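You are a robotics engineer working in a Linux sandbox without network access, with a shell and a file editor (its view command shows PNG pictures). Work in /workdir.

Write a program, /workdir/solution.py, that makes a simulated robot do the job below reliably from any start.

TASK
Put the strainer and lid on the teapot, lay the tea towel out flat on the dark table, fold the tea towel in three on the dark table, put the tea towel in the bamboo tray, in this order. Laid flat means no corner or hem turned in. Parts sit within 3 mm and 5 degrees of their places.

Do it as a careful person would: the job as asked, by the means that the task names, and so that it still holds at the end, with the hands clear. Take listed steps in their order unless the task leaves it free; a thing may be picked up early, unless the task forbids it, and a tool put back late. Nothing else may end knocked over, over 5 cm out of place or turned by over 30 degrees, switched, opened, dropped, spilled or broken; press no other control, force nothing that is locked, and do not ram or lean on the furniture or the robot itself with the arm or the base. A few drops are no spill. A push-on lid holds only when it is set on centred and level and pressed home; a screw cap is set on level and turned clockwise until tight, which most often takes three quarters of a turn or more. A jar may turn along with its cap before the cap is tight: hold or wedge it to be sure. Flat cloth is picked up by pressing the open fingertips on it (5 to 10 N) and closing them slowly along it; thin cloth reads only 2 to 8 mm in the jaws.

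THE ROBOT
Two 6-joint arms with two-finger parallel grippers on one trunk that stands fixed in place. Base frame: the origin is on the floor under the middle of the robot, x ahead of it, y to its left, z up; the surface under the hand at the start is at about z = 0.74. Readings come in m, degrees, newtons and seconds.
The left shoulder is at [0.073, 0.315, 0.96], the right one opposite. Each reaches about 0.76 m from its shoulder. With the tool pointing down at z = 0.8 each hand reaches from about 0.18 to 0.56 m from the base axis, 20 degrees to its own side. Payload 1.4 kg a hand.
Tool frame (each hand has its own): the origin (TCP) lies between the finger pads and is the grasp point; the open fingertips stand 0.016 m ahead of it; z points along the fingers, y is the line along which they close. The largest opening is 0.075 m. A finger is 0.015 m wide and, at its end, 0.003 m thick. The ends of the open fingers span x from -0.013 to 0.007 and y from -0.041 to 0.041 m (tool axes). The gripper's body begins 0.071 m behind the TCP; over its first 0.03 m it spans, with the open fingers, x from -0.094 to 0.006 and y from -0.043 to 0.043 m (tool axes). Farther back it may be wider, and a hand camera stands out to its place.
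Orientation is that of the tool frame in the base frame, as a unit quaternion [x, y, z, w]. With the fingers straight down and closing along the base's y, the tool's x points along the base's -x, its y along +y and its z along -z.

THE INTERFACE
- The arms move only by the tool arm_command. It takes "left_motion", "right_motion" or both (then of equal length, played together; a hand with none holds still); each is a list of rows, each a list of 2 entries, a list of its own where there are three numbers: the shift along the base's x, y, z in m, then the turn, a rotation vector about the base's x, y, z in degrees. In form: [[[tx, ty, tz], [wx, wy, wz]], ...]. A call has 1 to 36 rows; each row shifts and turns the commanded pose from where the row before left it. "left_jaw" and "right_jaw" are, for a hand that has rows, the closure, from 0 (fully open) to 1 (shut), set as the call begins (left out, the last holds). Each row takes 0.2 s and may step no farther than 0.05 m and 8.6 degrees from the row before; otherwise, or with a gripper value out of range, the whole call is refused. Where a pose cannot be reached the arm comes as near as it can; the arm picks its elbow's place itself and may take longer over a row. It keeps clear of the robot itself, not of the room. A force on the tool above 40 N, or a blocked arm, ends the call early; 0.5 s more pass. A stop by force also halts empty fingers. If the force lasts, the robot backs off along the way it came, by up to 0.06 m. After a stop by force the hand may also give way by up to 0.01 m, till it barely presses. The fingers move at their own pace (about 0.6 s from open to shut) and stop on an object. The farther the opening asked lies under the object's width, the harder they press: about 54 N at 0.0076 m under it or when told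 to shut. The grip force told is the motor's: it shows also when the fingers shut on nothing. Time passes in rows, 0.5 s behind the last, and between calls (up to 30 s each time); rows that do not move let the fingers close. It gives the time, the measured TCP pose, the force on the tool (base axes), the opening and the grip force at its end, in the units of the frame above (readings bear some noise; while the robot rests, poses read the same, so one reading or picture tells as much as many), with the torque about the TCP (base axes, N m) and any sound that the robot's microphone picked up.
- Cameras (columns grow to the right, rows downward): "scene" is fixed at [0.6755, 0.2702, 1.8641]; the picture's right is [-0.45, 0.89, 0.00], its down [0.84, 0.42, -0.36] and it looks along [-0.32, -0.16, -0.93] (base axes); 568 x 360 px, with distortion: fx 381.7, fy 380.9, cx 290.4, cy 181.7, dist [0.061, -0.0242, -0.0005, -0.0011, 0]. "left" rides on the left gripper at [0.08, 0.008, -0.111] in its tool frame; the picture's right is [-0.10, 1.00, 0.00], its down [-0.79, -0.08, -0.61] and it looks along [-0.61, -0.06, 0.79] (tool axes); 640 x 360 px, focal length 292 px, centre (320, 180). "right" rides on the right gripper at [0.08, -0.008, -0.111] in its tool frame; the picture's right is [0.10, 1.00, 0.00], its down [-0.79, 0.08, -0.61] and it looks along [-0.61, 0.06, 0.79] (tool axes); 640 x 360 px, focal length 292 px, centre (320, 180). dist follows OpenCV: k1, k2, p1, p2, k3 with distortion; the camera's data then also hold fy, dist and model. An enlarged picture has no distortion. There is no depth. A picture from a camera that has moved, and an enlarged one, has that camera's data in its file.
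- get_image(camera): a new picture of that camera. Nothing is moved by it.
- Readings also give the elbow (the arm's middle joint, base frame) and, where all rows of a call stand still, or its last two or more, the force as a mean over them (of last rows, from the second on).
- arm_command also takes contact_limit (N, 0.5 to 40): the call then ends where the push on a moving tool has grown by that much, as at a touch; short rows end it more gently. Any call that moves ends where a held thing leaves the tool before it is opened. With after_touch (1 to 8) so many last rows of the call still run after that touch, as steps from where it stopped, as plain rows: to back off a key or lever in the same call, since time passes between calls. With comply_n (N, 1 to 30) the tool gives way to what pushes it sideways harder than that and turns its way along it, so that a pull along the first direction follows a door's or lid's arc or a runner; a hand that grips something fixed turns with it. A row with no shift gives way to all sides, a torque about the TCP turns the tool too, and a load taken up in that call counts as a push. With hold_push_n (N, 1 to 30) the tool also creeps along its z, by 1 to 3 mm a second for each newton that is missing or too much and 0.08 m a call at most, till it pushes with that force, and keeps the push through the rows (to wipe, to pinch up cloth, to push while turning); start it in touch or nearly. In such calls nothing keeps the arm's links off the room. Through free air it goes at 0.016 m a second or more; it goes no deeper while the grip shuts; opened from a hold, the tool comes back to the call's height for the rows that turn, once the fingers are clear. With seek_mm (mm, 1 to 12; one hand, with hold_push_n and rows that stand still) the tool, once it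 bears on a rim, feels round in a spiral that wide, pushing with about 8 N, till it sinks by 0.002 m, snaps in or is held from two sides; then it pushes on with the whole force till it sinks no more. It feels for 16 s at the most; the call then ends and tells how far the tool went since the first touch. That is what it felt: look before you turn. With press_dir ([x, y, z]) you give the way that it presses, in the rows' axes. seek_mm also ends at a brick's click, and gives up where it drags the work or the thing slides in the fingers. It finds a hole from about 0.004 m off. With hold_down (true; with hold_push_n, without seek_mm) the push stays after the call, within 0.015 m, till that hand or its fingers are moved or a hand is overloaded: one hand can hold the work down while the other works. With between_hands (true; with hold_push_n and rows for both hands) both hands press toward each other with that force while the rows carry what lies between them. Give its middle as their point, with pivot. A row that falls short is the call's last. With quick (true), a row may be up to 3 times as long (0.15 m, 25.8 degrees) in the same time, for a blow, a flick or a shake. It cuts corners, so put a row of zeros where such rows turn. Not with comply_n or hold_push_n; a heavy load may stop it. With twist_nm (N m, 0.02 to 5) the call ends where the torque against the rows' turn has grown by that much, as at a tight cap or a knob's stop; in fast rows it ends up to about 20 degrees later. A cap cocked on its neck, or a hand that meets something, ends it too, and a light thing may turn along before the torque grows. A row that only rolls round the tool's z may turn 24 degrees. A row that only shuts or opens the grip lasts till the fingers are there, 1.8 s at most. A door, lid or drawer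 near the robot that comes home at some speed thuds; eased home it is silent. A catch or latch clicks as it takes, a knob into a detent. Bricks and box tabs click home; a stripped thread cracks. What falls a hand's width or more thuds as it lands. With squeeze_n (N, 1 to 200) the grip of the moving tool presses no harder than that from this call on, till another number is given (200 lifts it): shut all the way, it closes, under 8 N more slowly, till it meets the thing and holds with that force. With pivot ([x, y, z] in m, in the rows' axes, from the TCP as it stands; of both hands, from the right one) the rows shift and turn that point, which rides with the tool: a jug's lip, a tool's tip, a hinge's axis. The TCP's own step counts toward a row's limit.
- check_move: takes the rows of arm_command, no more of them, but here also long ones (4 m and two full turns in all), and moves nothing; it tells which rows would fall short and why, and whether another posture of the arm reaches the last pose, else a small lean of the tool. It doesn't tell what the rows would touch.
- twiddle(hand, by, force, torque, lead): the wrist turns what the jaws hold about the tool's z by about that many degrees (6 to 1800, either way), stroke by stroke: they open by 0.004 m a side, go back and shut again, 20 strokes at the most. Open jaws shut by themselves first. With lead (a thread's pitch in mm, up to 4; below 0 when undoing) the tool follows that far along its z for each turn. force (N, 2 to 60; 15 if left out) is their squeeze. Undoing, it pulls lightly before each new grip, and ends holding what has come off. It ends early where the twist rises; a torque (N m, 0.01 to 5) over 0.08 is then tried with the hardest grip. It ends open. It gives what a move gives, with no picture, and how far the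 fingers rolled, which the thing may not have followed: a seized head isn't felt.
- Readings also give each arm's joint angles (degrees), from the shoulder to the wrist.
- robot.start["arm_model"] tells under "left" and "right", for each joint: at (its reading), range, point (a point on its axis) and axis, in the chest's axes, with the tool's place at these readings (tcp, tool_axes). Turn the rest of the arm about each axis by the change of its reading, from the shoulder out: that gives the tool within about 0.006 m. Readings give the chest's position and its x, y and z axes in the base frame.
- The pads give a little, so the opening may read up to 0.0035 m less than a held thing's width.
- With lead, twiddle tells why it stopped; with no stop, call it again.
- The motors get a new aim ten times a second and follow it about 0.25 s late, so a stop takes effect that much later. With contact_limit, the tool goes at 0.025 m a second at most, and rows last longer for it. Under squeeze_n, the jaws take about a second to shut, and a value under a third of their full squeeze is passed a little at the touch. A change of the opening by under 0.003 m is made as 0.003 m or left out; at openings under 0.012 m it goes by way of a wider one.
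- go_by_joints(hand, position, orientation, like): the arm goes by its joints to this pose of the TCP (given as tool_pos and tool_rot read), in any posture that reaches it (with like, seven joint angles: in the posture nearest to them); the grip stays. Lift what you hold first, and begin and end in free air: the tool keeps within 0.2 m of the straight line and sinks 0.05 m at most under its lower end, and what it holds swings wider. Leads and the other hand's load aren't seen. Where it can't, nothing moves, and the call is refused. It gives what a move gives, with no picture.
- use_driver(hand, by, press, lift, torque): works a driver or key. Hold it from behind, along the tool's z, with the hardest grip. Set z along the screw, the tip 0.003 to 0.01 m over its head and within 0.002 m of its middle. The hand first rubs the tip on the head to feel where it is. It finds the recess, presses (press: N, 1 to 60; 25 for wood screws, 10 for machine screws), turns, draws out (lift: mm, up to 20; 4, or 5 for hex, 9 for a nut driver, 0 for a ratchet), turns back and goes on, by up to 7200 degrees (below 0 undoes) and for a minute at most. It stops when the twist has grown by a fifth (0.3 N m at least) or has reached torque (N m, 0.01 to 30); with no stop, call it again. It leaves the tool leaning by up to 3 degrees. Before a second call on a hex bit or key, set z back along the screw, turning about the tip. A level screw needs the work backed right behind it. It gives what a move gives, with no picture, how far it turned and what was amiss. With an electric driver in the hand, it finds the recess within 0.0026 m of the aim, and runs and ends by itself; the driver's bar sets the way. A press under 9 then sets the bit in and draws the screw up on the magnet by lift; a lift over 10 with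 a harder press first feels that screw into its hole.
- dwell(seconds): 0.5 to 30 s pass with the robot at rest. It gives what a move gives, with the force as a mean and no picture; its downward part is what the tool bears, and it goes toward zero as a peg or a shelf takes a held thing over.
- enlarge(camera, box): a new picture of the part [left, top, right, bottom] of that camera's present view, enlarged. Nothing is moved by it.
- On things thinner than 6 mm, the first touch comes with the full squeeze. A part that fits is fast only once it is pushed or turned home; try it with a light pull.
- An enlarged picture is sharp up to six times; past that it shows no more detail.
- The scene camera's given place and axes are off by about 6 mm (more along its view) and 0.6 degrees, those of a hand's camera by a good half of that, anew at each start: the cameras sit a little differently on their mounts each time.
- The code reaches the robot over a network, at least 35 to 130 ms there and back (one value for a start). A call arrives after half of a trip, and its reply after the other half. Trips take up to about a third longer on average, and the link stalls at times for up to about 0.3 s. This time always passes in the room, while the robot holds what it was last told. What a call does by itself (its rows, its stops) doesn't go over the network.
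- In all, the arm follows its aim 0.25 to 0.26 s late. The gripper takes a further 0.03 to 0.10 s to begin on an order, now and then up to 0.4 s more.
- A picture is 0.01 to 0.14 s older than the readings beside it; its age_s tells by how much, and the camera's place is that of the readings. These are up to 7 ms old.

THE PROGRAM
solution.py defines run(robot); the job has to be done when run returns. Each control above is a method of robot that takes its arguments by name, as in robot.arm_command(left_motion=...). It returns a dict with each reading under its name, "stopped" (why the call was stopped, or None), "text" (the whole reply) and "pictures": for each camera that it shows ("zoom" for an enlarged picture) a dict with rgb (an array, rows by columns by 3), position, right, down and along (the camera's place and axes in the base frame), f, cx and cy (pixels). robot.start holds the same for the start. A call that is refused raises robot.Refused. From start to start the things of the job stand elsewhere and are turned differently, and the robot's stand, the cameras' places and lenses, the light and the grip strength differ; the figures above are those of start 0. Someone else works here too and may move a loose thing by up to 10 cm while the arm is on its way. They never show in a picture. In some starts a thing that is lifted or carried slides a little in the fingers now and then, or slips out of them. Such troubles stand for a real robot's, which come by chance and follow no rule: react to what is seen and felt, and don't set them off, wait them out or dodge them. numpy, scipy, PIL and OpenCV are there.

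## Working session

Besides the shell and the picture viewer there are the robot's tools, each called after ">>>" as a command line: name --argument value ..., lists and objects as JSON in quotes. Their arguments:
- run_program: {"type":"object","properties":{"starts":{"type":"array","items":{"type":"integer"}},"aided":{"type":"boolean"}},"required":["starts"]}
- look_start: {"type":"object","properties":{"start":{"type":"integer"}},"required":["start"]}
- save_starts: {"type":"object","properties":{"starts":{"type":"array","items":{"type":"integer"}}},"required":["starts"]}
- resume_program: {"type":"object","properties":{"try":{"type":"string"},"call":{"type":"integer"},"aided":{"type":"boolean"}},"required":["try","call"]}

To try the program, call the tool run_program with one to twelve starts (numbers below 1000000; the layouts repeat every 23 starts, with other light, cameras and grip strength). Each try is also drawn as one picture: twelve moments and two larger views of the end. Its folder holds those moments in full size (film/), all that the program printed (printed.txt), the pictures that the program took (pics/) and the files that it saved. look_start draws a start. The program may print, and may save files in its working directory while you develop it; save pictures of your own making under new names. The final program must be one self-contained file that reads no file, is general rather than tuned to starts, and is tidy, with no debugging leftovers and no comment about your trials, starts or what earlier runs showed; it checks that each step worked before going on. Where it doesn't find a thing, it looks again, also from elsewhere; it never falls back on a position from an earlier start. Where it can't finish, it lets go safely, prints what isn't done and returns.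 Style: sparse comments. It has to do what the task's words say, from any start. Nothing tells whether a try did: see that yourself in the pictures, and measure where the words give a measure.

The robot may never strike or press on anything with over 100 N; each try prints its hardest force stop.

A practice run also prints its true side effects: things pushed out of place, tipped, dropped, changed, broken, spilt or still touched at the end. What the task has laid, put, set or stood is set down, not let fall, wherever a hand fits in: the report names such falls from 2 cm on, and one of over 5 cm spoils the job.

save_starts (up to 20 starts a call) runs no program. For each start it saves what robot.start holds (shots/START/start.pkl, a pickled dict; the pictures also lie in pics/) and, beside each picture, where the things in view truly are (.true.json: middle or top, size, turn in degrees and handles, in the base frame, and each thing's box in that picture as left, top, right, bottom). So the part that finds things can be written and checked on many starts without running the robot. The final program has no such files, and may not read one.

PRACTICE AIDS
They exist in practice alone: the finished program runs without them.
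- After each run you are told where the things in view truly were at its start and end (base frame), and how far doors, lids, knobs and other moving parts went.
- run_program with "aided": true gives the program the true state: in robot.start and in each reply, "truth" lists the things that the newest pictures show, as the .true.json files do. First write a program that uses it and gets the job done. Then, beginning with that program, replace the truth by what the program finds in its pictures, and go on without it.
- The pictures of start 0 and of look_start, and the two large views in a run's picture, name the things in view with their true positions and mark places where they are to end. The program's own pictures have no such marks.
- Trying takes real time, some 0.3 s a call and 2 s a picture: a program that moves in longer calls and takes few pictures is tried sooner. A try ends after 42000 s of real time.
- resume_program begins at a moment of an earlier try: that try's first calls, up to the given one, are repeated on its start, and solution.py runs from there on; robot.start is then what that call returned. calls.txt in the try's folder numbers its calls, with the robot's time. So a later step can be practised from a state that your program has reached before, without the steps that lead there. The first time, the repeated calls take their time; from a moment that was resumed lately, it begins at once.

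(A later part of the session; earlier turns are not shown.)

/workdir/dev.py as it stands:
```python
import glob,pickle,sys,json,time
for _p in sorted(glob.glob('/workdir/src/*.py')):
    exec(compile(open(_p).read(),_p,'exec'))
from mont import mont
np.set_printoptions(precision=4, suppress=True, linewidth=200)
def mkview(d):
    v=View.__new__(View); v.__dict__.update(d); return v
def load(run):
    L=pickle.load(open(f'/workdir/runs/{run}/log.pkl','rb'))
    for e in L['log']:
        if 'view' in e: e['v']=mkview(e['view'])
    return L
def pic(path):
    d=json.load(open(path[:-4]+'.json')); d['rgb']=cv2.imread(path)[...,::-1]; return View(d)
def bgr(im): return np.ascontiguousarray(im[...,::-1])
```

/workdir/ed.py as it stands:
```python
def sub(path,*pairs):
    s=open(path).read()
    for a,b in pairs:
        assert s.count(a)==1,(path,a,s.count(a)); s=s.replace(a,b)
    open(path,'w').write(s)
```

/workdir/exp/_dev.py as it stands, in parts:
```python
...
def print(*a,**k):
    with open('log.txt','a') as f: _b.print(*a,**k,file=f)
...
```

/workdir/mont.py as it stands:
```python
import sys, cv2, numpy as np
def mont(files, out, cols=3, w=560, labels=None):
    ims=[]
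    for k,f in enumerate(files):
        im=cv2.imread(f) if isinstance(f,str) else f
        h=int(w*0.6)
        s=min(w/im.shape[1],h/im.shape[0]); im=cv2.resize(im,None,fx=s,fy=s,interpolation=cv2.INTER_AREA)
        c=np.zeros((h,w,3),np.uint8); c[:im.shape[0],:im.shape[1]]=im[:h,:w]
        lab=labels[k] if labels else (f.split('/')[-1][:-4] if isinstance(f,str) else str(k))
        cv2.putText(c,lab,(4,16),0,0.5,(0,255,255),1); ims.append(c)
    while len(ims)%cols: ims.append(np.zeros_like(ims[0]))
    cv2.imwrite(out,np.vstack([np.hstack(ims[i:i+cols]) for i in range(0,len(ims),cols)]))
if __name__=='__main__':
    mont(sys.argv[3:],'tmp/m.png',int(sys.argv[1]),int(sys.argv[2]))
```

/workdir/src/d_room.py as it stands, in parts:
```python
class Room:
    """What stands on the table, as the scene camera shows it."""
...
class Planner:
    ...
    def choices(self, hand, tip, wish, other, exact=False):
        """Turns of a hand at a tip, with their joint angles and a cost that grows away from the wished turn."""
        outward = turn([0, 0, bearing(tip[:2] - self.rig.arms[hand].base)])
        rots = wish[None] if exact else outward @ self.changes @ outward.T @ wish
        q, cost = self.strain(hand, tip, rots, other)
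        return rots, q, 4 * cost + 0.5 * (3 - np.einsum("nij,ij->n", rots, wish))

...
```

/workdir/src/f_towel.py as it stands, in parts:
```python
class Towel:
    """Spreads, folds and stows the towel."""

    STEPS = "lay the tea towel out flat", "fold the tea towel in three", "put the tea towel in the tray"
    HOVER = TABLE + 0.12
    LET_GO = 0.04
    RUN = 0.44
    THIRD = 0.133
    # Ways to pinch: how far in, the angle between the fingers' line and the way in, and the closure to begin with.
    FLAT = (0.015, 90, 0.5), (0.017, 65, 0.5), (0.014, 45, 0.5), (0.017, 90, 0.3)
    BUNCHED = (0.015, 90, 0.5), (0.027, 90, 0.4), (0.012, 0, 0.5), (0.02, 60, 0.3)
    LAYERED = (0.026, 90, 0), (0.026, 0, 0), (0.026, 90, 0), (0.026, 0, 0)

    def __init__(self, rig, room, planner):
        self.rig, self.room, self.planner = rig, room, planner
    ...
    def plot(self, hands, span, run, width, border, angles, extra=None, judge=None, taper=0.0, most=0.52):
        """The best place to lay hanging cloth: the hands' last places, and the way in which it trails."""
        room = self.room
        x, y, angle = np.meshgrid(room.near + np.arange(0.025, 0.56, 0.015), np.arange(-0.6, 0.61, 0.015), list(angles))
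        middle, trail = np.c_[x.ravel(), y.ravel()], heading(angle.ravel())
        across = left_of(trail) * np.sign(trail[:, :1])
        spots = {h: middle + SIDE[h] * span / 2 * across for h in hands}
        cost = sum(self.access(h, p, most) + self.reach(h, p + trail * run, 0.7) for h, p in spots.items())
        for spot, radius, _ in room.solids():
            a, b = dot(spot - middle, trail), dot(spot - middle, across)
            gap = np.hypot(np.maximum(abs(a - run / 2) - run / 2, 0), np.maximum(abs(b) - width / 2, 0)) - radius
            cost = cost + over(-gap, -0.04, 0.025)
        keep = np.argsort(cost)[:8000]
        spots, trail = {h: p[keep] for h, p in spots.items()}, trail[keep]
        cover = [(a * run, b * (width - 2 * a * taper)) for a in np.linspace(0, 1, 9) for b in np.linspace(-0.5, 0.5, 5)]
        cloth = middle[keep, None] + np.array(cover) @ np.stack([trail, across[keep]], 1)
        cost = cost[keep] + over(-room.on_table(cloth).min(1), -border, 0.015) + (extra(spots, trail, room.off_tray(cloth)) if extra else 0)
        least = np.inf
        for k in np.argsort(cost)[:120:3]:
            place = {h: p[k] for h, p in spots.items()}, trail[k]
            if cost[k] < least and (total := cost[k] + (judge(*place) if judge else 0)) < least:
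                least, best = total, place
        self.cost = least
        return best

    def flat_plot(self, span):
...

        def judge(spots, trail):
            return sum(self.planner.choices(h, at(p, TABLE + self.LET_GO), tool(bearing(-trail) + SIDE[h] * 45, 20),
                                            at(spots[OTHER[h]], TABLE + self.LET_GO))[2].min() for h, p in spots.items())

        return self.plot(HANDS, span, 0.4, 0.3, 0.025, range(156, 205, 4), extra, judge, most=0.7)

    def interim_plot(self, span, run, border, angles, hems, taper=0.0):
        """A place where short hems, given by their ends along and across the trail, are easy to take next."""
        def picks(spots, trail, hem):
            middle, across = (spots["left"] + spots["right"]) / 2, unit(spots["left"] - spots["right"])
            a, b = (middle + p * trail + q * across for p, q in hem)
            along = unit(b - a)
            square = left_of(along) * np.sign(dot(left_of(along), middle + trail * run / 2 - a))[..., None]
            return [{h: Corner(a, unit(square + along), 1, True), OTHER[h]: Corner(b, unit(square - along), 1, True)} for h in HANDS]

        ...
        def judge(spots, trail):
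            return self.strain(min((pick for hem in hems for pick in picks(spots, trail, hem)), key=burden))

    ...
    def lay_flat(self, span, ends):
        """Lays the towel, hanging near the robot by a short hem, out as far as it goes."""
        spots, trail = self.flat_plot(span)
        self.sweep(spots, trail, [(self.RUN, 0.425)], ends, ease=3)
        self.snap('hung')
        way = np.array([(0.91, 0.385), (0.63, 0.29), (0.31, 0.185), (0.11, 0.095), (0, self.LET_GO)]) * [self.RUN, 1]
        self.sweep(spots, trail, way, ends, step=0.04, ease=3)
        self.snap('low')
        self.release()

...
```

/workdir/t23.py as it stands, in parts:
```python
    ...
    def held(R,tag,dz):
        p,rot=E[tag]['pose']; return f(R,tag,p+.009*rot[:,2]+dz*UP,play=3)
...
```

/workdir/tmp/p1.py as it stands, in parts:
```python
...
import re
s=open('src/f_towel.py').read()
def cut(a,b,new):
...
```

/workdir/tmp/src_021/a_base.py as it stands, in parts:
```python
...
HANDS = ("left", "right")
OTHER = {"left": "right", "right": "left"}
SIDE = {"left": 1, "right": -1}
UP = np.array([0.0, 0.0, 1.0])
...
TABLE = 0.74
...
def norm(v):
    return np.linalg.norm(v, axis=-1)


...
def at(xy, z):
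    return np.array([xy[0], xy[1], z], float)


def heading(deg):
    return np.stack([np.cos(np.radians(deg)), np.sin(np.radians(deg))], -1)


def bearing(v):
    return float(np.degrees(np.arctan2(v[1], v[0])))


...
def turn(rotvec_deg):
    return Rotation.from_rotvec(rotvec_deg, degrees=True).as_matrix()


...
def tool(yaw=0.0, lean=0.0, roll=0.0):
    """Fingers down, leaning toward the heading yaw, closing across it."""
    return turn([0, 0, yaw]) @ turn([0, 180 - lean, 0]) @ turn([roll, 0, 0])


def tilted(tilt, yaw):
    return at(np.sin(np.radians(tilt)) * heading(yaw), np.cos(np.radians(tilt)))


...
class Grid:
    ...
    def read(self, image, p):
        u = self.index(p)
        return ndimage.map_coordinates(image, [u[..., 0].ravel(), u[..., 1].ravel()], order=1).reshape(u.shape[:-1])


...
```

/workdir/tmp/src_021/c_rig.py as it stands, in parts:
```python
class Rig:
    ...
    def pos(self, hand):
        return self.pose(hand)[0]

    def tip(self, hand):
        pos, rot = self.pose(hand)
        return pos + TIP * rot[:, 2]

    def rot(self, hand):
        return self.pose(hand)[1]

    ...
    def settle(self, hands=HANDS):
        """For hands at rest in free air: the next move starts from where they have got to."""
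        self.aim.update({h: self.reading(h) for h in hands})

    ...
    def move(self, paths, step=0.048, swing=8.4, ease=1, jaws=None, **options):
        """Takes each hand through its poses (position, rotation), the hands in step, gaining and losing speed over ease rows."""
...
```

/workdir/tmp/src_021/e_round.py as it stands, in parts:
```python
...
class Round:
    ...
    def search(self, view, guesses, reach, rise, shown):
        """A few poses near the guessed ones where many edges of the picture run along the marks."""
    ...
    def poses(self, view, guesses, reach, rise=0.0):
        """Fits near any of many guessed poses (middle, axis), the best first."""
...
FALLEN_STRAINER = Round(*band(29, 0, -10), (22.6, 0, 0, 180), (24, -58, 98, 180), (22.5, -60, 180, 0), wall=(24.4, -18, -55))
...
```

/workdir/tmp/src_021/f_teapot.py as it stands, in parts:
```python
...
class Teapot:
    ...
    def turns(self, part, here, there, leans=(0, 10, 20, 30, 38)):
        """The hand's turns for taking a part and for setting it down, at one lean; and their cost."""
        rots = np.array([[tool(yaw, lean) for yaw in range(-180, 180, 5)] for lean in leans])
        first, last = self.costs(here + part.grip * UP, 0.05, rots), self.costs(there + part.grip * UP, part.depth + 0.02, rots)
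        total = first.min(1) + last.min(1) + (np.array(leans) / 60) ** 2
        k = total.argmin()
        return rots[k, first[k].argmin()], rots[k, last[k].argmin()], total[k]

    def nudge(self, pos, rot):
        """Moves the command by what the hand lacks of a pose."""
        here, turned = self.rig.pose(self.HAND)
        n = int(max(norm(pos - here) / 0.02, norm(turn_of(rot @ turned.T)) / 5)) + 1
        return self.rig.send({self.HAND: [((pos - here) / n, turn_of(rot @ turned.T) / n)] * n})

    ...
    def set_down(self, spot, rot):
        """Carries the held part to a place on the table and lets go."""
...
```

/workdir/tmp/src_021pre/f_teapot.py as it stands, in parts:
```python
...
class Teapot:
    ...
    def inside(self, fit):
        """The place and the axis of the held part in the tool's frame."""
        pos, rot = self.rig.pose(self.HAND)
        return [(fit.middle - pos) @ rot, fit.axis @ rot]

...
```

```bash
cd /workdir && python3 - <<'E'
from ed import sub
sub('src/f_towel.py',('''        def judge(spots, trail):
            return sum(self.planner.choices(h, at(p, TABLE + self.LET_GO), tool(bearing(-trail) + SIDE[h] * 45, 20),
                                            at(spots[OTHER[h]], TABLE + self.LET_GO))[2].min() for h, p in spots.items())

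        return self.plot(HANDS, span, 0.4, 0.3, 0.025, range(156, 205, 4), extra, judge, most=0.7)
''','''        def judge(spots, trail):
            return self.headroom(spots, trail)[0] + self.fit(spots, trail, self.RUN, 0.425)

        return self.plot(HANDS, span, 0.4, 0.3, 0.025, range(156, 205, 4), extra, judge, most=0.7)

    def fit(self, spots, trail, along, height):
        """The cost of holding a short hem at a point over the trail."""
        tips = {h: at(p + along * trail, TABLE + height) for h, p in spots.items()}
        return sum(self.planner.choices(h, tips[h], tool(bearing(-trail) + SIDE[h] * 45, 20), tips[OTHER[h]])[2].min() for h in HANDS)

    def headroom(self, spots, trail):
        """The cost of letting go of a short hem at the far places, and the lowest height at which the hands fit in."""
        return min((self.fit(spots, trail, 0, z) + 70 * (z - 0.04), z) for z in (0.04, 0.055, 0.07))
'''),("    LET_GO = 0.04\n",""),("(0, self.LET_GO)]) * [self.RUN, 1]","(0, self.headroom(spots, trail)[1])]) * [self.RUN, 1]"),
("for k in np.argsort(cost)[:120:3]:","for k in np.argsort(cost)[np.arange(24) ** 2 // 2]:"))
E
python3 t66.py 1 4 15 20 21 0; cat src/f_teapot.py
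```

```text
1 S 0.5 [0.28 0.06] 0 [ 0.238 10.195  0.05 ] n47 | grip 0.2 ang90 lean0 ang90 lean0 | A 3.7 [0.72 0.  ] 4 [0.317 6.189 0.016] n39 cpu7
    hung [0.59 0.05] z[ 0.9 -0.5 -0. ] [ 0.8  0.2 -0.5] in[ 0.  -0.4  0.9] [0.4 0.7 0.6]
    hung [ 0.29 -0.03] z[ 0.6 -0.4 -0.7] [ 0.7  0.2 -0.7] in[-0.7 -0.7 -0.2] [-0.7  0.5 -0.6]
    low [0.72 0.  ] z[ 0.9 -0.1 -0.5] [ 0.8 -0.  -0.7] in[-0.5 -0.6 -0.7] [-0.5  0.6 -0.6]
4 S 0.4 [0.28 0.17] 0 [ 0.238 10.908  0.045] n47 | grip 0.3 ang90 lean10 ang90 lean0 | A 8.2 [0.73 0.06] -0 [0.295 8.901 0.014] n40 cpu4
    hung [0.59 0.16] z[ 0.9 -0.3 -0.2] [ 0.8  0.4 -0.4] in[ 0.2 -0.6  0.8] [0.3 0.5 0.8]
    hung [0.29 0.06] z[ 0.5 -0.3 -0.8] [ 0.6  0.4 -0.7] in[-0.9 -0.3 -0.3] [-0.8  0.5 -0.4]
    low [0.73 0.06] z[ 0.9  0.2 -0.4] [ 0.7  0.  -0.7] in[-0.4 -0.6 -0.7] [-0.4  0.8 -0.5]
15 S 0.4 [0.29 0.14] 0 [ 0.238 14.453  0.052] n49 | grip 0.2 ang90 lean0 ang90 lean0 | A 8.4 [ 0.71 -0.04] 4 [0.317 0.193 0.017] n45 cpu8
    hung [0.6  0.13] z[ 0.9 -0.4 -0. ] [ 0.8  0.5 -0.3] in[ 0.  -0.5  0.9] [0.3 0.5 0.8]
    hung [ 0.27 -0.07] z[ 0.5 -0.4 -0.8] [ 0.7  0.  -0.7] in[-0.7 -0.7 -0.2] [-0.7 -0.3 -0.6]
    low [ 0.71 -0.04] z[ 0.9 -0.2 -0.4] [ 0.7 -0.1 -0.7] in[-0.5 -0.3 -0.8] [-0.5  0.6 -0.6]
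20 S 5.9 [ 0.27 -0.17] 24 [0.31  8.439 0.024] n50 | grip 3.6 ang41 lean36 ang89 lean10 | A 3.3 [ 0.71 -0.01] 8 [0.319 8.648 0.03 ] n41 cpu6
    hung [ 0.56 -0.06] z[ 0.9 -0.5 -0. ] [ 0.8  0.4 -0.3] in[ 0.2 -0.3  0.9] [-0.2  0.8  0.5]
    hung [ 0.28 -0.07] z[ 0.2 -0.8 -0.6] [ 0.7  0.1 -0.7] in[-0.4 -0.2  0.9] [-0.8  0.4 -0.5]
    low [ 0.71 -0.01] z[ 0.7 -0.4 -0.6] [ 0.8  0.1 -0.6] in[-0.4 -0.6  0.7] [-0.6  0.7 -0.4]
21 S 4.9 [ 0.32 -0.03] 0 [0.238 8.464 0.039] n47 | grip 2.1 ang55 lean30 ang90 lean0 | A 2.0 [0.73 0.  ] 4 [0.295 7.101 0.012] n39 cpu4
    hung [ 0.63 -0.04] z[ 0.9 -0.4  0.2] [ 0.9  0.3 -0.4] in[-0.1 -0.4  0.9] [0.3 0.6 0.7]
    hung [ 0.29 -0.03] z[ 0.7 -0.5 -0.6] [ 0.7 -0.1 -0.7] in[-0.9 -0.5  0. ] [-0.5  0.6 -0.6]
    low [0.73 0.  ] z[ 0.8 -0.3 -0.4] [ 0.8  0.  -0.6] in[-0.7 -0.7  0. ] [-0.5  0.7 -0.6]
0 S 0.4 [0.27 0.14] 0 [0.238 8.39  0.04 ] n46 | grip 0.2 ang90 lean0 ang90 lean0 | A 1.1 [0.72 0.17] -0 [0.308 7.545 0.044] n38 cpu7
    hung [0.58 0.13] z[ 0.9 -0.4 -0.2] [ 0.9  0.4 -0.4] in[ 0.1 -0.5  0.8] [0.3 0.6 0.8]
    hung [0.28 0.17] z[ 0.6 -0.2 -0.8] [ 0.6  0.3 -0.7] in[-0.7 -0.5 -0.5] [-0.7  0.6 -0.4]
    low [0.72 0.17] z[ 0.7  0.1 -0.7] [ 0.7  0.1 -0.7] in[-0.5 -0.6 -0.6] [-0.5  0.8 -0.4]


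# The heights: of a part's first edge over the table and over its seat's, of that over the pot's, and of the fingertips over the part's.
Part = collections.namedtuple("Part", "name shape top seat standing seated base grip depth width fallen rests")


class Teapot:
    """Puts the strainer and the lid on the teapot with the left hand."""

    PARTS = (Part("strainer", STRAINER, FLANGE, POT, 0.06, 0.01, 0, -0.008, 0.05, 0.057, FALLEN_STRAINER, (84.5, 180)),
             Part("lid", LID, LID, FLANGE, 0.0115, 0.004, 0.01, 0.0105, 0.0075, 0.017, FALLEN_LID, (138,)))
    HAND = "left"
    SQUARE = np.array([[1, 1, 0], [1, -1, 0], [-1, 1, 0], [-1, -1, 0]])

    def __init__(self, rig, room, planner):
        self.rig, self.room, self.planner = rig, room, planner
        self.held, self.inside, self.placed = None, None, set()

    def survey(self, attempt=0):
        self.planner.park(way=attempt)
        self.room.survey(self.rig.look("scene"))

    def look(self, middle, pot=None, size=0.042):
        points = [middle + size * self.SQUARE] + ([] if pot is None else [pot - 0.03 * UP + 0.048 * self.SQUARE])
        return self.rig.close_up(self.HAND, np.concatenate(points))

    def home(self, part):
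        return at(self.room.pot, self.room.POT_TOP + part.base + part.seated)

    def locate(self, part, attempt):
        """Looks for a part on the table and on the pot, however it lies."""
        room, fits = self.room, []
        room.loose.add(part.name)
        self.survey(attempt)
        spots = room.suspects[part.name]
        for spot in spots + [room.pot] * all(norm(p - room.pot) > 0.04 for p in spots):
            seen = at(spot, TABLE + part.standing)
            view = self.rig.close_up("scene", seen + 0.07 * self.SQUARE)
            if norm(spot - room.pot) < 0.04:
                axes = [tilted(tilt, yaw) for tilt in range(12, 61, 12) for yaw in range(0, 360, 20)]
                guesses = [(self.home(part), UP)] + [(self.home(part) + (part.depth - 0.005) * axis, axis) for axis in axes]
                found = part.fallen.poses(view, guesses, 0.02, 0.003)
            else:
                axes = [tilted(tilt, yaw) for tilt in part.rests for yaw in range(0, 360 if tilt < 180 else 1, 12)]
                guesses = [(UP, part.standing)] + [(axis, part.fallen.lowest(axis)) for axis in axes]
                guesses = [(view.point(view.pixel(seen), TABLE + z - part.depth / 2 * axis[2]) + part.depth / 2 * axis, axis)
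                           for axis, z in guesses]
                found = part.fallen.poses(view, guesses, 0.02)
            green = Colours(view.rgb).green
            fits += [fit for fit in found if (green[part.fallen.cover(view, fit)].mean() > 0.4) == (part.name == "lid")][:1]
            if fits and fits[-1].share > 0.45:
                break
        if not any(fit.share > 0.25 for fit in fits):
            raise Mishap
        return max(fits, key=lambda fit: fit.share)

    def grip_pose(self, part, middle, rot):
        """The tool's place with the fingertips' lowest corner at the part's grip height."""
        return middle + (part.grip + 0.007 * abs(rot[2, 0])) * UP + 0.004 * rot[:, 2] * [1, 1, 0] - TIP * rot[:, 2]

    def costs(self, tip, rise, rots):
        (q, low), (_, high) = (self.planner.strain(self.HAND, tip + z * UP, rots) for z in (0, rise))
        return low + high + (q[..., 5] / 200) ** 2

    def turns(self, part, here, there, leans=(0, 10, 20, 30, 38)):
        """The hand's turns for taking a part and for setting it down, at one lean; and their cost."""
        rots = np.array([[tool(yaw, lean) for yaw in range(-180, 180, 5)] for lean in leans])
        first, last = self.costs(here + part.grip * UP, 0.05, rots), self.costs(there + part.grip * UP, part.depth + 0.02, rots)
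        total = first.min(1) + last.min(1) + (np.array(leans) / 60) ** 2
        k = total.argmin()
        return rots[k, first[k].argmin()], rots[k, last[k].argmin()], total[k]

    def nudge(self, pos, rot):
        """Moves the command by what the hand lacks of a pose."""
        here, turned = self.rig.pose(self.HAND)
        n = int(max(norm(pos - here) / 0.02, norm(turn_of(rot @ turned.T)) / 5)) + 1
        return self.rig.send({self.HAND: [((pos - here) / n, turn_of(rot @ turned.T) / n)] * n})

    def holds(self, width):
        return abs(self.rig.width(self.HAND) - width) < 0.005

    def let_go(self):
        self.held = None
        self.rig.jaws({self.HAND: max(0, 1 - (self.rig.width(self.HAND) + 0.025) / 0.075)}, rows=2)
        self.rig.settle([self.HAND])
        self.rig.shift({self.HAND: 0.04 * UP})

    def hover(self, pos, rot):
        if not self.planner.travel({self.HAND: (pos + TIP * rot[:, 2] + 0.045 * UP, rot)}, jaws={self.HAND: 0}):
            raise Mishap
        self.rig.sight(self.HAND)

    def grip(self, part, fit, width):
        self.rig.jaws({self.HAND: 1}, rows=3, squeeze_n=30)
        if not self.holds(width):
            self.let_go()
            raise Mishap
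        self.rig.settle([self.HAND])
        self.room.lift(part.name)
        self.held = part
        self.note(fit)

    def note(self, fit):
        """Keeps the place and the axis of the held part in the tool's frame."""
        pos, rot = self.rig.pose(self.HAND)
        self.inside = fit._replace(middle=(fit.middle - pos) @ rot, axis=fit.axis @ rot)

    def take(self, part, fit, rot):
        """Grips a nearly upright part that was seen near a pose."""
        shape = part.shape if fit.middle[2] < Room.POT_TOP else part.top
        self.hover(self.grip_pose(part, fit.middle, rot), rot)
        for reach in (0.016, 0.006, 0.004, 0.004):
            fit = shape.find(self.look(fit.middle), fit.middle, fit.axis, reach, 2 if shape is part.shape else 6, least=0.5)
            if not fit:
                self.rig.shift({self.HAND: 0.04 * UP})
                raise Mishap
            if norm(self.grip_pose(part, fit.middle, rot) - self.rig.pos(self.HAND)) < 0.0018:
                break
            self.nudge(self.grip_pose(part, fit.middle, rot), rot)
        self.grip(part, fit, part.width)

    def align(self, part, shapes, seat, height, slack):
        """Brings the held part level to a height over a seat, by sight; returns both middles, or None."""
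        rig, hand = self.rig, self.HAND
        for k in range(10):
            if not self.holds(part.width):
                raise Mishap
            pos, rot = rig.pose(hand)
            _, middle, axis = self.inside
            view = self.look(pos + rot @ middle, seat)
            pos, rot = rig.pose(hand)
            tries = (shapes[0].find(view, pos + rot @ middle, rot @ turn([0, tilt, 0]) @ axis, play=4, least=least)
                     for least in (0.6, 0.45) for tilt in (0, 7, -7, 15, -15))
            held = next(filter(None, tries), None)
            found = held and shapes[1].find(view, seat, reach=0.006 if k else 0.014, hidden=shapes[0].cover(view, held))
            if not found or rig.reading(hand)[0][2] - rig.aim[hand][0][2] > 0.02:
                return None
            self.note(held)
            seat, level = found.middle, np.degrees(np.cross(held.axis, UP))
            miss = seat + height * UP - held.middle
            if norm(miss[:2]) < slack + 0.00012 * k and abs(miss[2]) < 0.003 and norm(level) < 1.5:
                return held.middle, seat
            self.nudge(seat + height * UP + turn(level) @ (pos - held.middle), turn(level) @ rot)
        return None

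    def lower(self, pos, rot):
        """Lowers the hand to a pose; False if it stops short."""
        for _ in range(2):
            if not self.nudge(pos, rot) and self.rig.pos(self.HAND)[2] < pos[2] + 0.005:
                return True
        return False

    def insert(self, part, middle, seat):
        """Lowers an aligned part into its seat and centres it on the pot; returns the middle of the pot's mouth, or None."""
        pos, rot = self.rig.pose(self.HAND)
        home = pos + seat + part.seated * UP - middle
        stops = [part.depth - 0.012, 0.01] if part.seat is POT else [0.002]
        if not all(self.lower(home + height * UP, rot) for height in stops):
            return None
        centred = self.align(part, (part.top, BELLY), seat - part.base * UP, part.base + part.seated + 0.0015, 0.0007)
        return centred and centred[1:]

    def set_down(self, spot, rot):
        """Carries the held part to a place on the table and lets go."""
        rig, hand = self.rig, self.HAND
        tip = spot + rot @ (TIP * UP - self.inside.middle)
        rig.shift({hand: 0.05 * UP})
        self.planner.travel({hand: (tip + 0.025 * UP, rot)})
        rig.move({hand: [(tip - TIP * rot[:, 2] - 0.004 * UP, rot)]}, step=0.008)
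        self.let_go()

    def free_spots(self, part, middle):
        """Free places near a part, each with the cost of bringing it home from there."""
        self.room.lift(part.name)
        spots = [at(middle[:2] + r * heading(a), TABLE + part.standing) for r in (0.06, 0.11, 0.17) for a in range(0, 360, 45)]
        return [(self.turns(part, p, self.home(part))[2] + norm(p - middle), p) for p in spots if self.room.free(p) > 0.045]

    def put_down(self):
        """Sets a part that is still held down on a free place."""
        part, self.held = self.held, None
        if part and self.rig.width(self.HAND) > 0.005:
            tip = self.rig.tip(self.HAND)
            spot = min(self.free_spots(part, tip), key=lambda spot: spot[0], default=(0, at(tip, TABLE + part.standing)))[1]
            self.set_down(spot, self.turns(part, spot, self.home(part))[0])

    def move_aside(self, part, fit, cost):
        """Moves a part to a free place from which it is easier to bring home, if there is one."""
        plans = [(self.turns(part, fit.middle, p, (-30, -20, -10, 0, 20)), onward, p) for onward, p in self.free_spots(part, fit.middle)]
        plans = [(turns[2] + onward, turns, p) for turns, onward, p in plans if turns[2] + onward < cost - 1]
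        if not plans:
            return None
        _, (first, last, _), spot = min(plans, key=lambda plan: plan[0])
        self.take(part, fit, first)
        self.set_down(spot, last)
        return fit._replace(middle=spot)

    def swing(self, part, fit, spots):
        """For a fallen part: the tool's place and turn for a grip on its rim, a place for it, and the turn that rights it."""
        leans, yaws = np.arange(-45, 56, 5), np.arange(-180, 180, 10)
        lasts = np.array([[tool(yaw, lean) for yaw in yaws] for lean in leans])
        tilt = min(np.degrees(np.arccos(fit.axis[2])), 84)
        rim = fit.middle - part.seated / 2 * fit.axis
        rim[2] = max(rim[2], TABLE + 0.016)
        height = part.standing - 0.01 if fit.axis[2] > -0.3 else 0.024
        ends = np.array([onward + self.costs(at(p, TABLE + height), 0.03, lasts) for onward, p in spots])
        # Where no good swing is to be had, the part is only moved to lie across the arm, at an easy distance.
        outs = np.array([p[:2] for _, p in spots]) - self.rig.arms[self.HAND].base
        awkward = 4 * (unit(outs) @ heading(yaws).T) ** 2 + over(abs(outs[:, :1] - 0.33), 0.03, 0.06)
        plans, upright = [], (leans / 60) ** 2
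        for sign in (1, -1):
            firsts = np.array([tool(bearing(sign * fit.axis), lean) for lean in leans])
            swung = sign * (leans - leans[:, None])[:, None, :, None]
            total = ((self.costs(rim - 0.005 * UP, 0.05, firsts) + upright)[:, None, None, None] + ends + upright[:, None]
                     + np.minimum(((tilt - swung) / 10) ** 2, 6 + (swung / 5) ** 2 + awkward[:, None]))
            i, k, j, yaw = np.unravel_index(total.argmin(), total.shape)
            plans.append((total.min(), rim + firsts[i] @ [0.003, 0, 0.007 - TIP], firsts[i], spots[k][1], lasts[j, yaw]))
        return min(plans, key=lambda plan: plan[0])

    def set_upright(self, part, fit):
        """Takes a fallen part by its rim, swings it toward upright and sets it down."""
        spots = sorted(self.free_spots(part, fit.middle), key=lambda spot: spot[0])[:12]
        if not spots:
            raise Mishap
        for reach in (0.016, 0.005):
            self.hover(*self.swing(part, fit, spots)[1:3])
            view = self.look(fit.middle - part.depth / 2 * fit.axis, size=0.05)
            tilts = np.array(list(itertools.product((-9, 0, 9), repeat=2))) @ Round.frame(fit.axis)
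            fit = part.fallen.poses(view, [(fit.middle, turn(tilt) @ fit.axis) for tilt in tilts], reach, 0.005)[0]
            if fit.share < 0.3:
                raise Mishap
        _, pos, first, spot, last = self.swing(part, fit, spots)
        self.rig.move({self.HAND: [(pos + 0.045 * UP, first), (pos, first)]}, step=0.015)
        self.nudge(pos, first)
        self.grip(part, fit, 0.057)
        axis = last @ self.inside.axis
        self.set_down(at(spot, TABLE + max(part.fallen.lowest(axis), part.standing * axis[2])), last)

    def check(self, part, mouth):
        """How a part lies on the pot, and how far from its place; no pose if it isn't there."""
        home = mouth + (part.base + part.seated) * UP
        view = self.look(home, mouth)
        top = part.top.find(view, home, play=4)
        pot = top and BELLY.find(view, mouth, hidden=part.top.cover(view, top))
        if not pot:
            return top, np.inf
        self.room.pot = pot.middle[:2]
        miss = top.middle - pot.middle - (home - mouth)
        return top, max(norm(miss[:2]), abs(miss[2]), 0.04 * norm(top.axis[:2]))

    def put_on(self, part, fit):
        """Takes a part to the teapot; returns how it lies then, if that is known, and how far from its place."""
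        rig, hand, room = self.rig, self.HAND, self.room
        first, last, cost = self.turns(part, fit.middle, self.home(part))
        if cost > 2 and fit.middle[2] < room.POT_TOP and (aside := self.move_aside(part, fit, cost)):
            return aside, np.inf
        self.take(part, fit, first)
        height = part.seated + part.depth + 0.01
        for attempt in range(3):
            seat = at(room.pot, room.POT_TOP + part.base)
            tip = seat + height * UP + last @ (TIP * UP - self.inside.middle)
            way = [at(rig.tip(hand), tip[2] + 0.012), tip + 0.012 * UP, tip + 0.002 * UP]
            self.planner.follow({hand: way}, {hand: last}, exact=True, step=0.035)
            rig.settle([hand])
            rig.sight(hand)
            aligned = self.align(part, (part.shape, part.seat), seat, height, 0.001)
            mouth = aligned and self.insert(part, *aligned)
            if mouth:
                self.let_go()
                return self.check(part, *mouth)
            rig.settle([hand])
            self.nudge(at(rig.pos(hand), tip[2] + 0.03), rig.rot(hand))
            if not aligned:
                self.survey(attempt)
                last = turn([0, 0, bearing(room.pot - rig.arms[hand].base) - bearing(seat[:2] - rig.arms[hand].base)]) @ last
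        raise Mishap

    def place(self, part):
        """Works until a part sits in its place."""
        room, seated, looks = self.room, 0, itertools.count()
        fit = Fit(1, at(room.parts[part.name], TABLE + part.standing), UP) if part.name in room.parts else None
        for attempt in range(12):
            try:
                fit = fit or self.locate(part, next(looks) // 2)
                if fit.axis[2] < 0.97:
                    fit = self.set_upright(part, fit)
                    continue
                fit, miss = self.put_on(part, fit)
            except Mishap:
                self.put_down()
                fit, miss = None, np.inf
            if miss < 0.0018 + 0.0004 * min(seated, 2):
                room.pot_top = self.home(part)[2] + 0.024 * (part.shape is LID)
                self.placed.add(part.name)
                return
            seated += miss < np.inf
        raise Failure(f"the {part.name} could not be seated")

    def close(self):
        """Puts on whichever parts are not on yet, and lifts the limit on the grip."""
        self.planner.park([OTHER[self.HAND]])
        for part in self.PARTS:
            if part.name not in self.placed:
                self.place(part)
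        self.rig.jaws({self.HAND: 0}, squeeze_n=200)

    def still_closed(self):
        lid = self.PARTS[-1]
        for attempt in range(3):
            with contextlib.suppress(Mishap):
                fit = self.locate(lid, attempt)
                if norm(fit.middle[:2] - self.room.pot) < 0.015 and fit.axis[2] > 0.97:
                    return True
        self.placed.discard(lid.name)
        return False
```

```bash
cd /workdir && for s in 276 277 279 280 284 287 288 291 293 295 296 297; do echo "== $s: $(grep -c . runs/021_start$s/log.txt) drop=$(grep 'TEST DROP' runs/021_start$s/log.txt) $(grep -E 'TEAPOT FAILED' runs/021_start$s/log.txt) $(awk '/^LOOK 0/{print $3; exit}' runs/021_start$s/log.txt) $(awk '/^LOOK 0/{exit} /->|MISHAP/{printf "%s%s ", substr($1,1,5), ($2=="MISHAP"?"!":($3=="False"||$3=="None"&&$1!~/surv|put_|set_d|move|set_u/?"-":""))}' runs/021_start$s/log.txt)"; done
```

```text
== 276: 119 drop=  t=74 take- align align inser check put_o take- align align inser check put_o 
== 277: 145 drop=  t=86 take- align align inser check put_o take- align align inser check put_o 
== 279: 140 drop=TEST DROP strainer TEAPOT FAILED teapot time t=242 take- align! put_o! put_d surve locat take! put_o! put_d surve locat take! put_o! put_d surve locat take! put_o! put_d surve locat take! put_o! put_d surve locat take! put_o! put_d surve locat take! put_o! put_d surve locat take! put_o! put_d surve locat take! put_o! put_d surve locat take! put_o! put_d put_d 
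== 280: 136 drop=  t=93 take- align align inser check put_o take- align align inser check put_o 
== 284: 132 drop=  t=73 take- align align inser check put_o take- align align inser check put_o 
== 287: 139 drop=  t=87 take! put_o! put_d surve locat take- align align inser check put_o take- align align inser check put_o 
== 288: 127 drop=  t=70 take- align align inser check put_o take- align align inser check put_o 
== 291: 133 drop=  t=72 take- align align inser check put_o take- align align inser check put_o 
== 293: 206 drop=  t=216 take- align inser- align- surve align- surve put_o! set_d put_d surve locat take- align! put_o! set_d put_d surve locat swing swing swing set_d set_u surve locat take- align align inser check put_o take! put_o! put_d surve locat take- align align inser check put_o 
== 295: 160 drop=TEST DROP strainer  t=141 take- align! put_o! put_d surve locat swing swing swing set_d set_u surve locat take- align align inser check put_o take- set_d move_ put_o take- align align inser check put_o 
== 296: 141 drop=  t=95 take- align align inser check put_o take! put_o! put_d surve locat take- align align inser check put_o 
== 297: 120 drop=  t=75 take- align align inser check put_o take- align align inser check put_o 
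```

```bash
cd /workdir && awk '/^LOOK 0/{exit} {print}' runs/021_start279/log.txt | cut -c1-230 | head -34; echo ======; awk '/^LOOK 0/{exit} {print}' runs/021_start293/log.txt | cut -c1-200 | head -52
```

```text
      find STRAINER [-2.3  6.3  1.9] [-0.3  0. ] 0.82 
      find STRAINER [-0.6 -0.5  0.2] [-0.1  0.1] 0.86 
    SHUT l z=0.794 F=2 lean=10 open=75 w=55.4 
   take -> None t 28.8
TEST DROP strainer
    SHUT l z=0.884 F=-1 lean=10 open=75 w=0.0 
   align MISHAP t 39.1
   put_on MISHAP t 39.1
   put_down -> None t 39.1
   survey -> None t 42.4
     {'strainer': array([0.52 , 0.138, 0.8  ]), 'lid': array([0.2793, 0.1022, 0.775 ])} [0.5062 0.1504]
   TEA survey t 42.4 ('apot', [0.515, 0.146, 0.778], 0) ('iner', [0.54, 0.139, 0.846], 0) (' lid', [0.29, 0.1, 0.757], 0)
      poses [(np.float64(0.87), array([0.531, 0.142, 0.882]), array([0.23, 0.02, 0.97])), (np.float64(0.87), array([0.531, 0.142, 0.882]), array([0.23, 0.02, 0.97]))]
   locate -> Fit(share=np.float64(0.8679125501272396), middle=array([0.5308, 0.1418, 0.8822]), axis=array([0.2308, 0.0204, 0.9728])) t 42.4
      find FLANGE [ -0.9  -0.9 -10.8] [8.9 0.4] 0.46 NONE
   take MISHAP t 60.1
   put_on MISHAP t 60.1
   put_down -> None t 60.1
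   survey -> None t 63.6
     {'strainer': array([0.52 , 0.138, 0.8  ]), 'lid': array([0.2793, 0.1022, 0.775 ])} [0.5062 0.1504]
   TEA survey t 63.6 ('apot', [0.515, 0.146, 0.778], 0) ('iner', [0.54, 0.139, 0.846], 0) (' lid', [0.29, 0.1, 0.757], 0)
      poses [(np.float64(0.87), array([0.531, 0.142, 0.882]), array([0.23, 0.02, 0.97])), (np.float64(0.87), array([0.531, 0.142, 0.882]), array([0.23, 0.02, 0.97]))]
   locate -> Fit(share=np.float64(0.8668087312230742), middle=array([0.5308, 0.1418, 0.8822]), axis=array([0.2318, 0.0244, 0.9725])) t 63.6
      find FLANGE [ -1.    0.3 -10.7] [9.  1.3] 0.47 NONE
   take MISHAP t 80.7
   put_on MISHAP t 80.7
   put_down -> None t 80.7
   survey -> None t 84.9
     {'strainer': array([0.52 , 0.138, 0.8  ]), 'lid': array([0.2793, 0.1022, 0.775 ])} [0.5062 0.1504]
   TEA survey t 84.9 ('apot', [0.515, 0.146, 0.778], 0) ('iner', [0.54, 0.139, 0.846], 0) (' lid', [0.29, 0.1, 0.757], 0)
      poses [(np.float64(0.87), array([0.531, 0.142, 0.882]), array([0.23, 0.02, 0.97])), (np.float64(0.87), array([0.531, 0.142, 0.882]), array([0.23, 0.02, 0.97]))]
   locate -> Fit(share=np.float64(0.8667535880520666), middle=array([0.5308, 0.1418, 0.8821]), axis=array([0.2295, 0.0234, 0.973 ])) t 84.9
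      find FLANGE [ 1.7  1.1 -5.5] [12.6 -0.2] 0.46 NONE
   take MISHAP t 102.7
======
      find STRAINER [-0.6  3.1 -1.2] [-0.1 -0.1] 0.85 
      find STRAINER [-0.7  0.5  0. ] [ 0. -0.] 0.92 
      find STRAINER [0.1 0.7 0.2] [0. 0.] 0.92 
      find STRAINER [0.1 0.  0.2] [-0.  0.] 0.93 
    SHUT l z=0.793 F=-1 lean=20 open=75 w=56.8 
   take -> None t 31.1
      find STRAINER [ 0.6  0.1 -0.2] [-0.1  0.4] 0.67 
      find POT [ 1.8  3.  -1.9] [ 0.8 -0.3] 0.46 
      find STRAINER [0. 0. 0.] [0.2 0.2] 0.7 
      find POT [-0.4  0.3  0.2] [ 0.7 -0.2] 0.48 
      find STRAINER [-0. -0.  0.] [ 0.1 -0.3] 0.68 
      find POT [ 0.1 -0.1 -0.3] [ 0.9 -0.4] 0.48 
   align -> (array([0.548 , 0.2282, 0.8831]), array([0.548, 0.228, 0.814])) t 38.1
   insert -> None t 42.5
      find STRAINER [ 1.3 -1.  -5.9] [ 6.2 -0.8] 0.46 NONE
      find STRAINER [-2.3  0.4  4.2] [15.3 -3.5] 0.47 NONE
      find STRAINER [-3.9  0.9  2.7] [ 0.9 -2.1] 0.48 NONE
      find STRAINER [ 2.  -0.4  3.7] [23.2 -4.6] 0.48 NONE
      find STRAINER [-1.8  0.2  4.1] [-10.5   0.2] 0.76 
      find POT [8.7 9.3 2.6] [ 0.2 -0.4] 0.43 
      find STRAINER [-0.3  0.   0. ] [-6.5  0.8] 0.71 
      find POT [-1.1 -4.1  7.2] [-0.3 -0. ] 0.65 
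      find STRAINER [-0.3  0.1  0. ] [-8.5  1.1] 0.74 
      find POT [-6.2  2.2 -6.9] [0.  0.4] 0.34 NONE
   align -> None t 50.7
   survey -> None t 56.7
     {'lid': array([0.3657, 0.0809, 0.775 ])} [0.545  0.2252]
   TEA survey t 56.7 ('apot', [0.543, 0.221, 0.778], 0) ('iner', [0.164, 0.639, 0.95], 4) (' lid', [0.362, 0.073, 0.757], 0)
      find STRAINER [-0.2  0.1 -0.2] [-24.5   3.8] 0.63 
      find POT [ 1.3  3.7 -1.3] [ 0.7 -0.3] 0.42 
      find STRAINER [-0.1 -0.1  0.1] [-13.4   1.5] 0.63 
      find POT [6.  0.6 4. ] [ 0.3 -0.1] 0.47 
      find STRAINER [ 0. -0. -0.] [-12.8   1.5] 0.69 
      find POT [-2.3  0.1 -2.5] [ 0.8 -0.2] 0.54 
      find STRAINER [-0.1 -0.   0.1] [-13.6   1.4] 0.63 
      find POT [-0.6  0.  -0.6] [ 0.6 -0.3] 0.48 
      find STRAINER [ 0.1  0.  -0.1] [-12.5   1.3] 0.67 
      find POT [0.1 0.5 0.7] [ 0.6 -0.4] 0.51 
      find STRAINER [-0.  0. -0.] [-12.5   1.6] 0.66 
      find POT [ 0.4 -0.3 -0.2] [ 0.9 -0.3] 0.53 
      find STRAINER [-0.  0.  0.] [-12.5   1.6] 0.66 
      find POT [-0.8  0.4 -0.1] [ 0.9 -0.3] 0.55 
      find STRAINER [ 0. -0. -0.] [-13.4   1.5] 0.67 
      find POT [-0.4 -0.2  0. ] [ 0.9 -0.3] 0.52 
      find STRAINER [ 0.1  0.  -0.1] [-11.7   1.6] 0.66 
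      find POT [ 0.2  0.2 -0.1] [ 1.  -0.2] 0.54 
      find STRAINER [-0.1  0.   0.1] [-11.4   1.5] 0.68 
      find POT [-0.2  0.   0. ] [ 1.  -0.3] 0.56 
   align -> None t 80.4
   survey -> None t 83.7
     {'lid': array([0.3659, 0.0808, 0.775 ])} [0.5452 0.2256]
   TEA survey t 83.7 ('apot', [0.543, 0.221, 0.778], 0) ('iner', [0.275, 0.334, 0.952], 4) (' lid', [0.362, 0.073, 0.757], 0)
```

```bash
cd /workdir && awk '{split($2,a,"="); if (a[2]>=36 && a[2]<=66) print}' runs/021_start293/moves.txt | cut -c1-170; for s in 276 277 280 284 287 288 291 293 295 296 297; do echo $s $(grep "find POT" runs/021_start$s/log.txt | tail -1 | cut -c15-) '|' $(grep "TEA put" runs/021_start$s/log.txt | tail -1 | python3 -c "
import sys,re,numpy as np
l=sys.stdin.read(); v=[np.array(eval(x)) for x in re.findall(r'\[[^\]]*\]',l)]; print([((p-v[0])*1000).round(0).tolist() for p in v[1:]])"); done
```

```text
32 t=36 n=1 | l tip=[0.548 0.226 0.877] lag=[1. 1. 2.] z=[ 0.3 -0.1 -0.9] F=[-2.  1. -1.] w=56.8/28 
34 t=38 n=1 | l tip=[0.55  0.227 0.878] lag=[1. 0. 3.] z=[ 0.3 -0.1 -0.9] F=[-13.   2.  -4.] w=56.8/27 
36 t=40 n=2 | l tip=[0.551 0.227 0.865] lag=[-0.  1. -5.] z=[ 0.3 -0.1 -0.9] F=[ 8. -1.  5.] w=56.8/27 
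37 t=41 n=1 | l tip=[0.549 0.227 0.859] lag=[-0.  2. -7.] z=[ 0.3 -0.1 -0.9] F=[-7.  2.  2.] w=56.8/27 
38 t=42 n=2 | l tip=[0.569 0.224 0.859] lag=[-18.   5. -37.] z=[ 0.4 -0.1 -0.9] F=[ 4. -1. 11.] w=57.0/27 
39 t=42 n=2 | l tip=[0.573 0.221 0.857] lag=[-40.  11. -65.] z=[ 0.4 -0.1 -0.9] F=[ 1. -0. 15.] w=57.0/28 
40 t=44 n=2 | l tip=[0.537 0.229 0.84 ] lag=[33. -8. 56.] z=[ 0.3 -0.  -1. ] F=[-11.   2.  -0.] w=56.8/27 
41 t=44 n=2 | l tip=[0.519 0.234 0.825] lag=[ 27. -10.  57.] z=[ 0.2 -0.  -1. ] F=[-6.  1.  2.] w=56.8/27 
44 t=49 n=4 | l tip=[0.547 0.231 0.857] lag=[13.  2. 21.] z=[ 0.1 -0.  -1. ] F=[-9.  1. -2.] w=56.8/27  !!left hand out of reach, approached as far as the arm can: row 3 
46 t=51 n=2 | l tip=[0.541 0.232 0.854] lag=[16. -3. 34.] z=[ 0.1 -0.  -1. ] F=[ 3. -0. -0.] w=56.8/27  !!left hand out of reach, approached as far as the arm can: row 1 
48 t=52 n=3 | l tip=[0.542 0.231 0.857] lag=[-1.  1. 37.] z=[ 0.1 -0.  -1. ] F=[-8.  0. -1.] w=56.8/27  !!left hand out of reach, approached as far as the arm can: row 1 
49 t=57 n=17 | l tip=[0.163 0.645 0.974] lag=[ 8. -3. -4.] z=[-0. -0. -1.] F=[ -3. -10.  -6.] w=56.8/27 | r tip=[ 0.172 -0.645  0.972] lag=[-1.  2. -2.] z=[ 0. -0. -1.] F
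52 t=62 n=20 | l tip=[0.548 0.224 0.879] lag=[2. 0. 0.] z=[ 0.3 -0.1 -0.9] F=[-13.   2.  -3.] w=56.8/27 
55 t=66 n=5 | l tip=[0.553 0.225 0.873] lag=[-1.  2.  2.] z=[ 0.1 -0.  -1. ] F=[-8.  1.  0.] w=56.8/28  !!left hand out of reach, approached as far as the arm can: row 4 
276 [0.6 0.3 0.1] [ 0.3 -0.2] 0.71 | [[0.0, 0.0, 18.0], [0.0, 0.0, 58.0]]
277 [-0.6 1. 0.5] [ 1. -0.1] 0.59 | [[0.0, -1.0, 18.0], [1.0, 0.0, 58.0]]
280 [-0.4 -0. -0.4] [ 0.8 -0.2] 0.61 | [[0.0, -1.0, 18.0], [0.0, -1.0, 58.0]]
284 [ 0.3 -0.1 -0.2] [ 1.1 -0.1] 0.5 | [[0.0, -1.0, 18.0], [0.0, 0.0, 58.0]]
287 [-0.5 -0.4 0.4] [ 0.7 -0.3] 0.68 | [[1.0, -1.0, 18.0], [0.0, -1.0, 58.0]]
288 [ 0. -0.1 0.1] [ 0.6 -0.4] 0.62 | [[1.0, 1.0, 18.0], [0.0, 0.0, 58.0]]
291 [ 0.6 0.5 -0.1] [ 0.7 -0.4] 0.54 | [[0.0, 0.0, 18.0], [0.0, 0.0, 58.0]]
293 [0.9 0.1 0.7] [ 1. -0.2] 0.5 | [[0.0, 0.0, 18.0], [1.0, 0.0, 58.0]]
295 [-0. 0.1 -0. ] [0.8 0. ] 0.62 | [[-1.0, 1.0, 18.0], [0.0, 1.0, 58.0]]
296 [0. 0.1 0.3] [ 0.3 -0.2] 0.49 | [[-2.0, 0.0, 18.0], [-1.0, 1.0, 58.0]]
297 [-0.1 -0. -0.2] [ 0.4 -0.2] 0.59 | [[1.0, 0.0, 18.0], [1.0, -1.0, 58.0]]
```

```bash
cd /workdir && sed -n '/def poses/,/^[A-Z]/p' src/e_round.py; python3 - <<'E'
from dev import *
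L=load('021_start279')['log']; e=[e for e in L if e['tag']=='poses'][0]; v=e['v']
home=np.array([.5062,.1504,.826])
axes=[tilted(t,y) for t in range(12,61,12) for y in range(0,360,20)]
g=[(home,UP)]+[(home+.045*a,a) for a in axes]+[(home+at(.02*heading(y),.05),UP) for y in range(0,360,60)]
for f in FALLEN_STRAINER.poses(v,g,.02,.003)[:5]: print(round(f.share,2),f.middle.round(3),f.axis.round(2))
for f in FALLEN_STRAINER.poses(v,g[-6:],.02,.003)[:2]: print(round(f.share,2),f.middle.round(3),f.axis.round(2))
E
```

```text
    def poses(self, view, guesses, reach, rise=0.0):
        """Fits near any of many guessed poses (middle, axis), the best first."""
        shown = np.pad(np.ones(np.array(view.rgb.shape[:2]) - 6), 3)
        slopes = self.slopes(view, 1.2)
        fits = [self.refine(view, slopes, shown, middle, axis, middle[2], 6)
                for _, middle, axis in self.search(view, guesses, reach, rise, shown)]
        return sorted(fits, key=lambda fit: -fit.share)


def band(radius, top, bottom):
    """The edges of a short cylinder, seen from any side."""
    return (radius, top, 0, 180), (radius, top, 90, 0), (radius, bottom, 90, 180), (radius, bottom, 90, 0)


SIDE_EDGES = (41.5, -16.2, 38, 51), (48.1, -24.4, 49, 80), (51.7, -45.3, 78, 100)
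0.87 [0.531 0.142 0.882] [0.23 0.02 0.97]
0.87 [0.531 0.142 0.882] [0.23 0.02 0.97]
0.87 [0.531 0.142 0.882] [0.23 0.03 0.97]
0.87 [0.531 0.142 0.882] [0.23 0.02 0.97]
0.87 [0.531 0.142 0.882] [0.23 0.02 0.97]
0.86 [0.531 0.142 0.882] [ 0.04 -0.    1.  ]
0.86 [0.531 0.142 0.882] [ 0.04 -0.    1.  ]
```

```bash
cd /workdir && python3 - <<'E'
from ed import sub
sub('src/f_teapot.py',
('''                guesses = [(self.home(part), UP)] + [(self.home(part) + (part.depth - 0.005) * axis, axis) for axis in axes]
                found = part.fallen.poses(view, guesses, 0.02, 0.003)
''','''                level = [(self.home(part), UP)] + [(self.home(part) + at(0.02 * heading(a), part.depth), UP) for a in range(0, 360, 60)]
                askew = [(self.home(part) + (part.depth - 0.005) * axis, axis) for axis in axes]
                found = sorted((fit for guesses in (level, askew) for fit in part.fallen.poses(view, guesses, 0.02, 0.003)),
                               key=lambda fit: -fit.share - 0.05 * (fit.axis[2] > 0.99))
'''),
("shape = part.shape if fit.middle[2] < Room.POT_TOP else part.top","shape = part.top if 0 < fit.middle[2] - Room.POT_TOP < part.depth else part.shape"),
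('''            self.nudge(seat + height * UP + turn(level) @ (pos - held.middle), turn(level) @ rot)
''','''            if self.nudge(seat + height * UP + turn(level) @ (pos - held.middle), turn(level) @ rot) and norm(level) > 8:
                raise Mishap
'''),
('''            if not self.nudge(pos, rot) and self.rig.pos(self.HAND)[2] < pos[2] + 0.005:
                return True
        return False
''','''            if self.nudge(pos, rot) or (short := self.rig.pos(self.HAND)[2] - pos[2]) > 0.014:
                return False
            if short < 0.005:
                return True
        return False
'''),
('''            self.set_down(spot, self.turns(part, spot, self.home(part))[0])
''','''            rot = self.turns(part, spot, self.home(part))[0]
            self.set_down(spot, turn(np.degrees(np.cross(rot @ self.inside.axis, UP))) @ rot)
'''),
('''            rig.settle([hand])
            self.nudge(at(rig.pos(hand), tip[2] + 0.03), rig.rot(hand))
''','''            rig.move({hand: [(at(rig.pos(hand), tip[2] + 0.02), last)]}, step=0.02)
'''))
E
grep -h "lag=" runs/021_start28*/moves.txt runs/021_start29[1567]/moves.txt | awk '{print}' | python3 -c "
import sys,re
import numpy as np
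v=[]
for l in sys.stdin:
    m=re.search(r'l tip=\[([^\]]*)\] lag=\[([^\]]*)\].*w=(5[4-8])',l)
    if m and ' r tip' not in l:
        z=float(m[1].split()[2]); 
        if .81<z<.87: v.append(float(m[2].split()[2]))
print(np.round(np.percentile(v,[0,5,50,95,100]),1),len(v))"
```

```text
[-7.  -6.2 -1.   5.   7. ] 36
```

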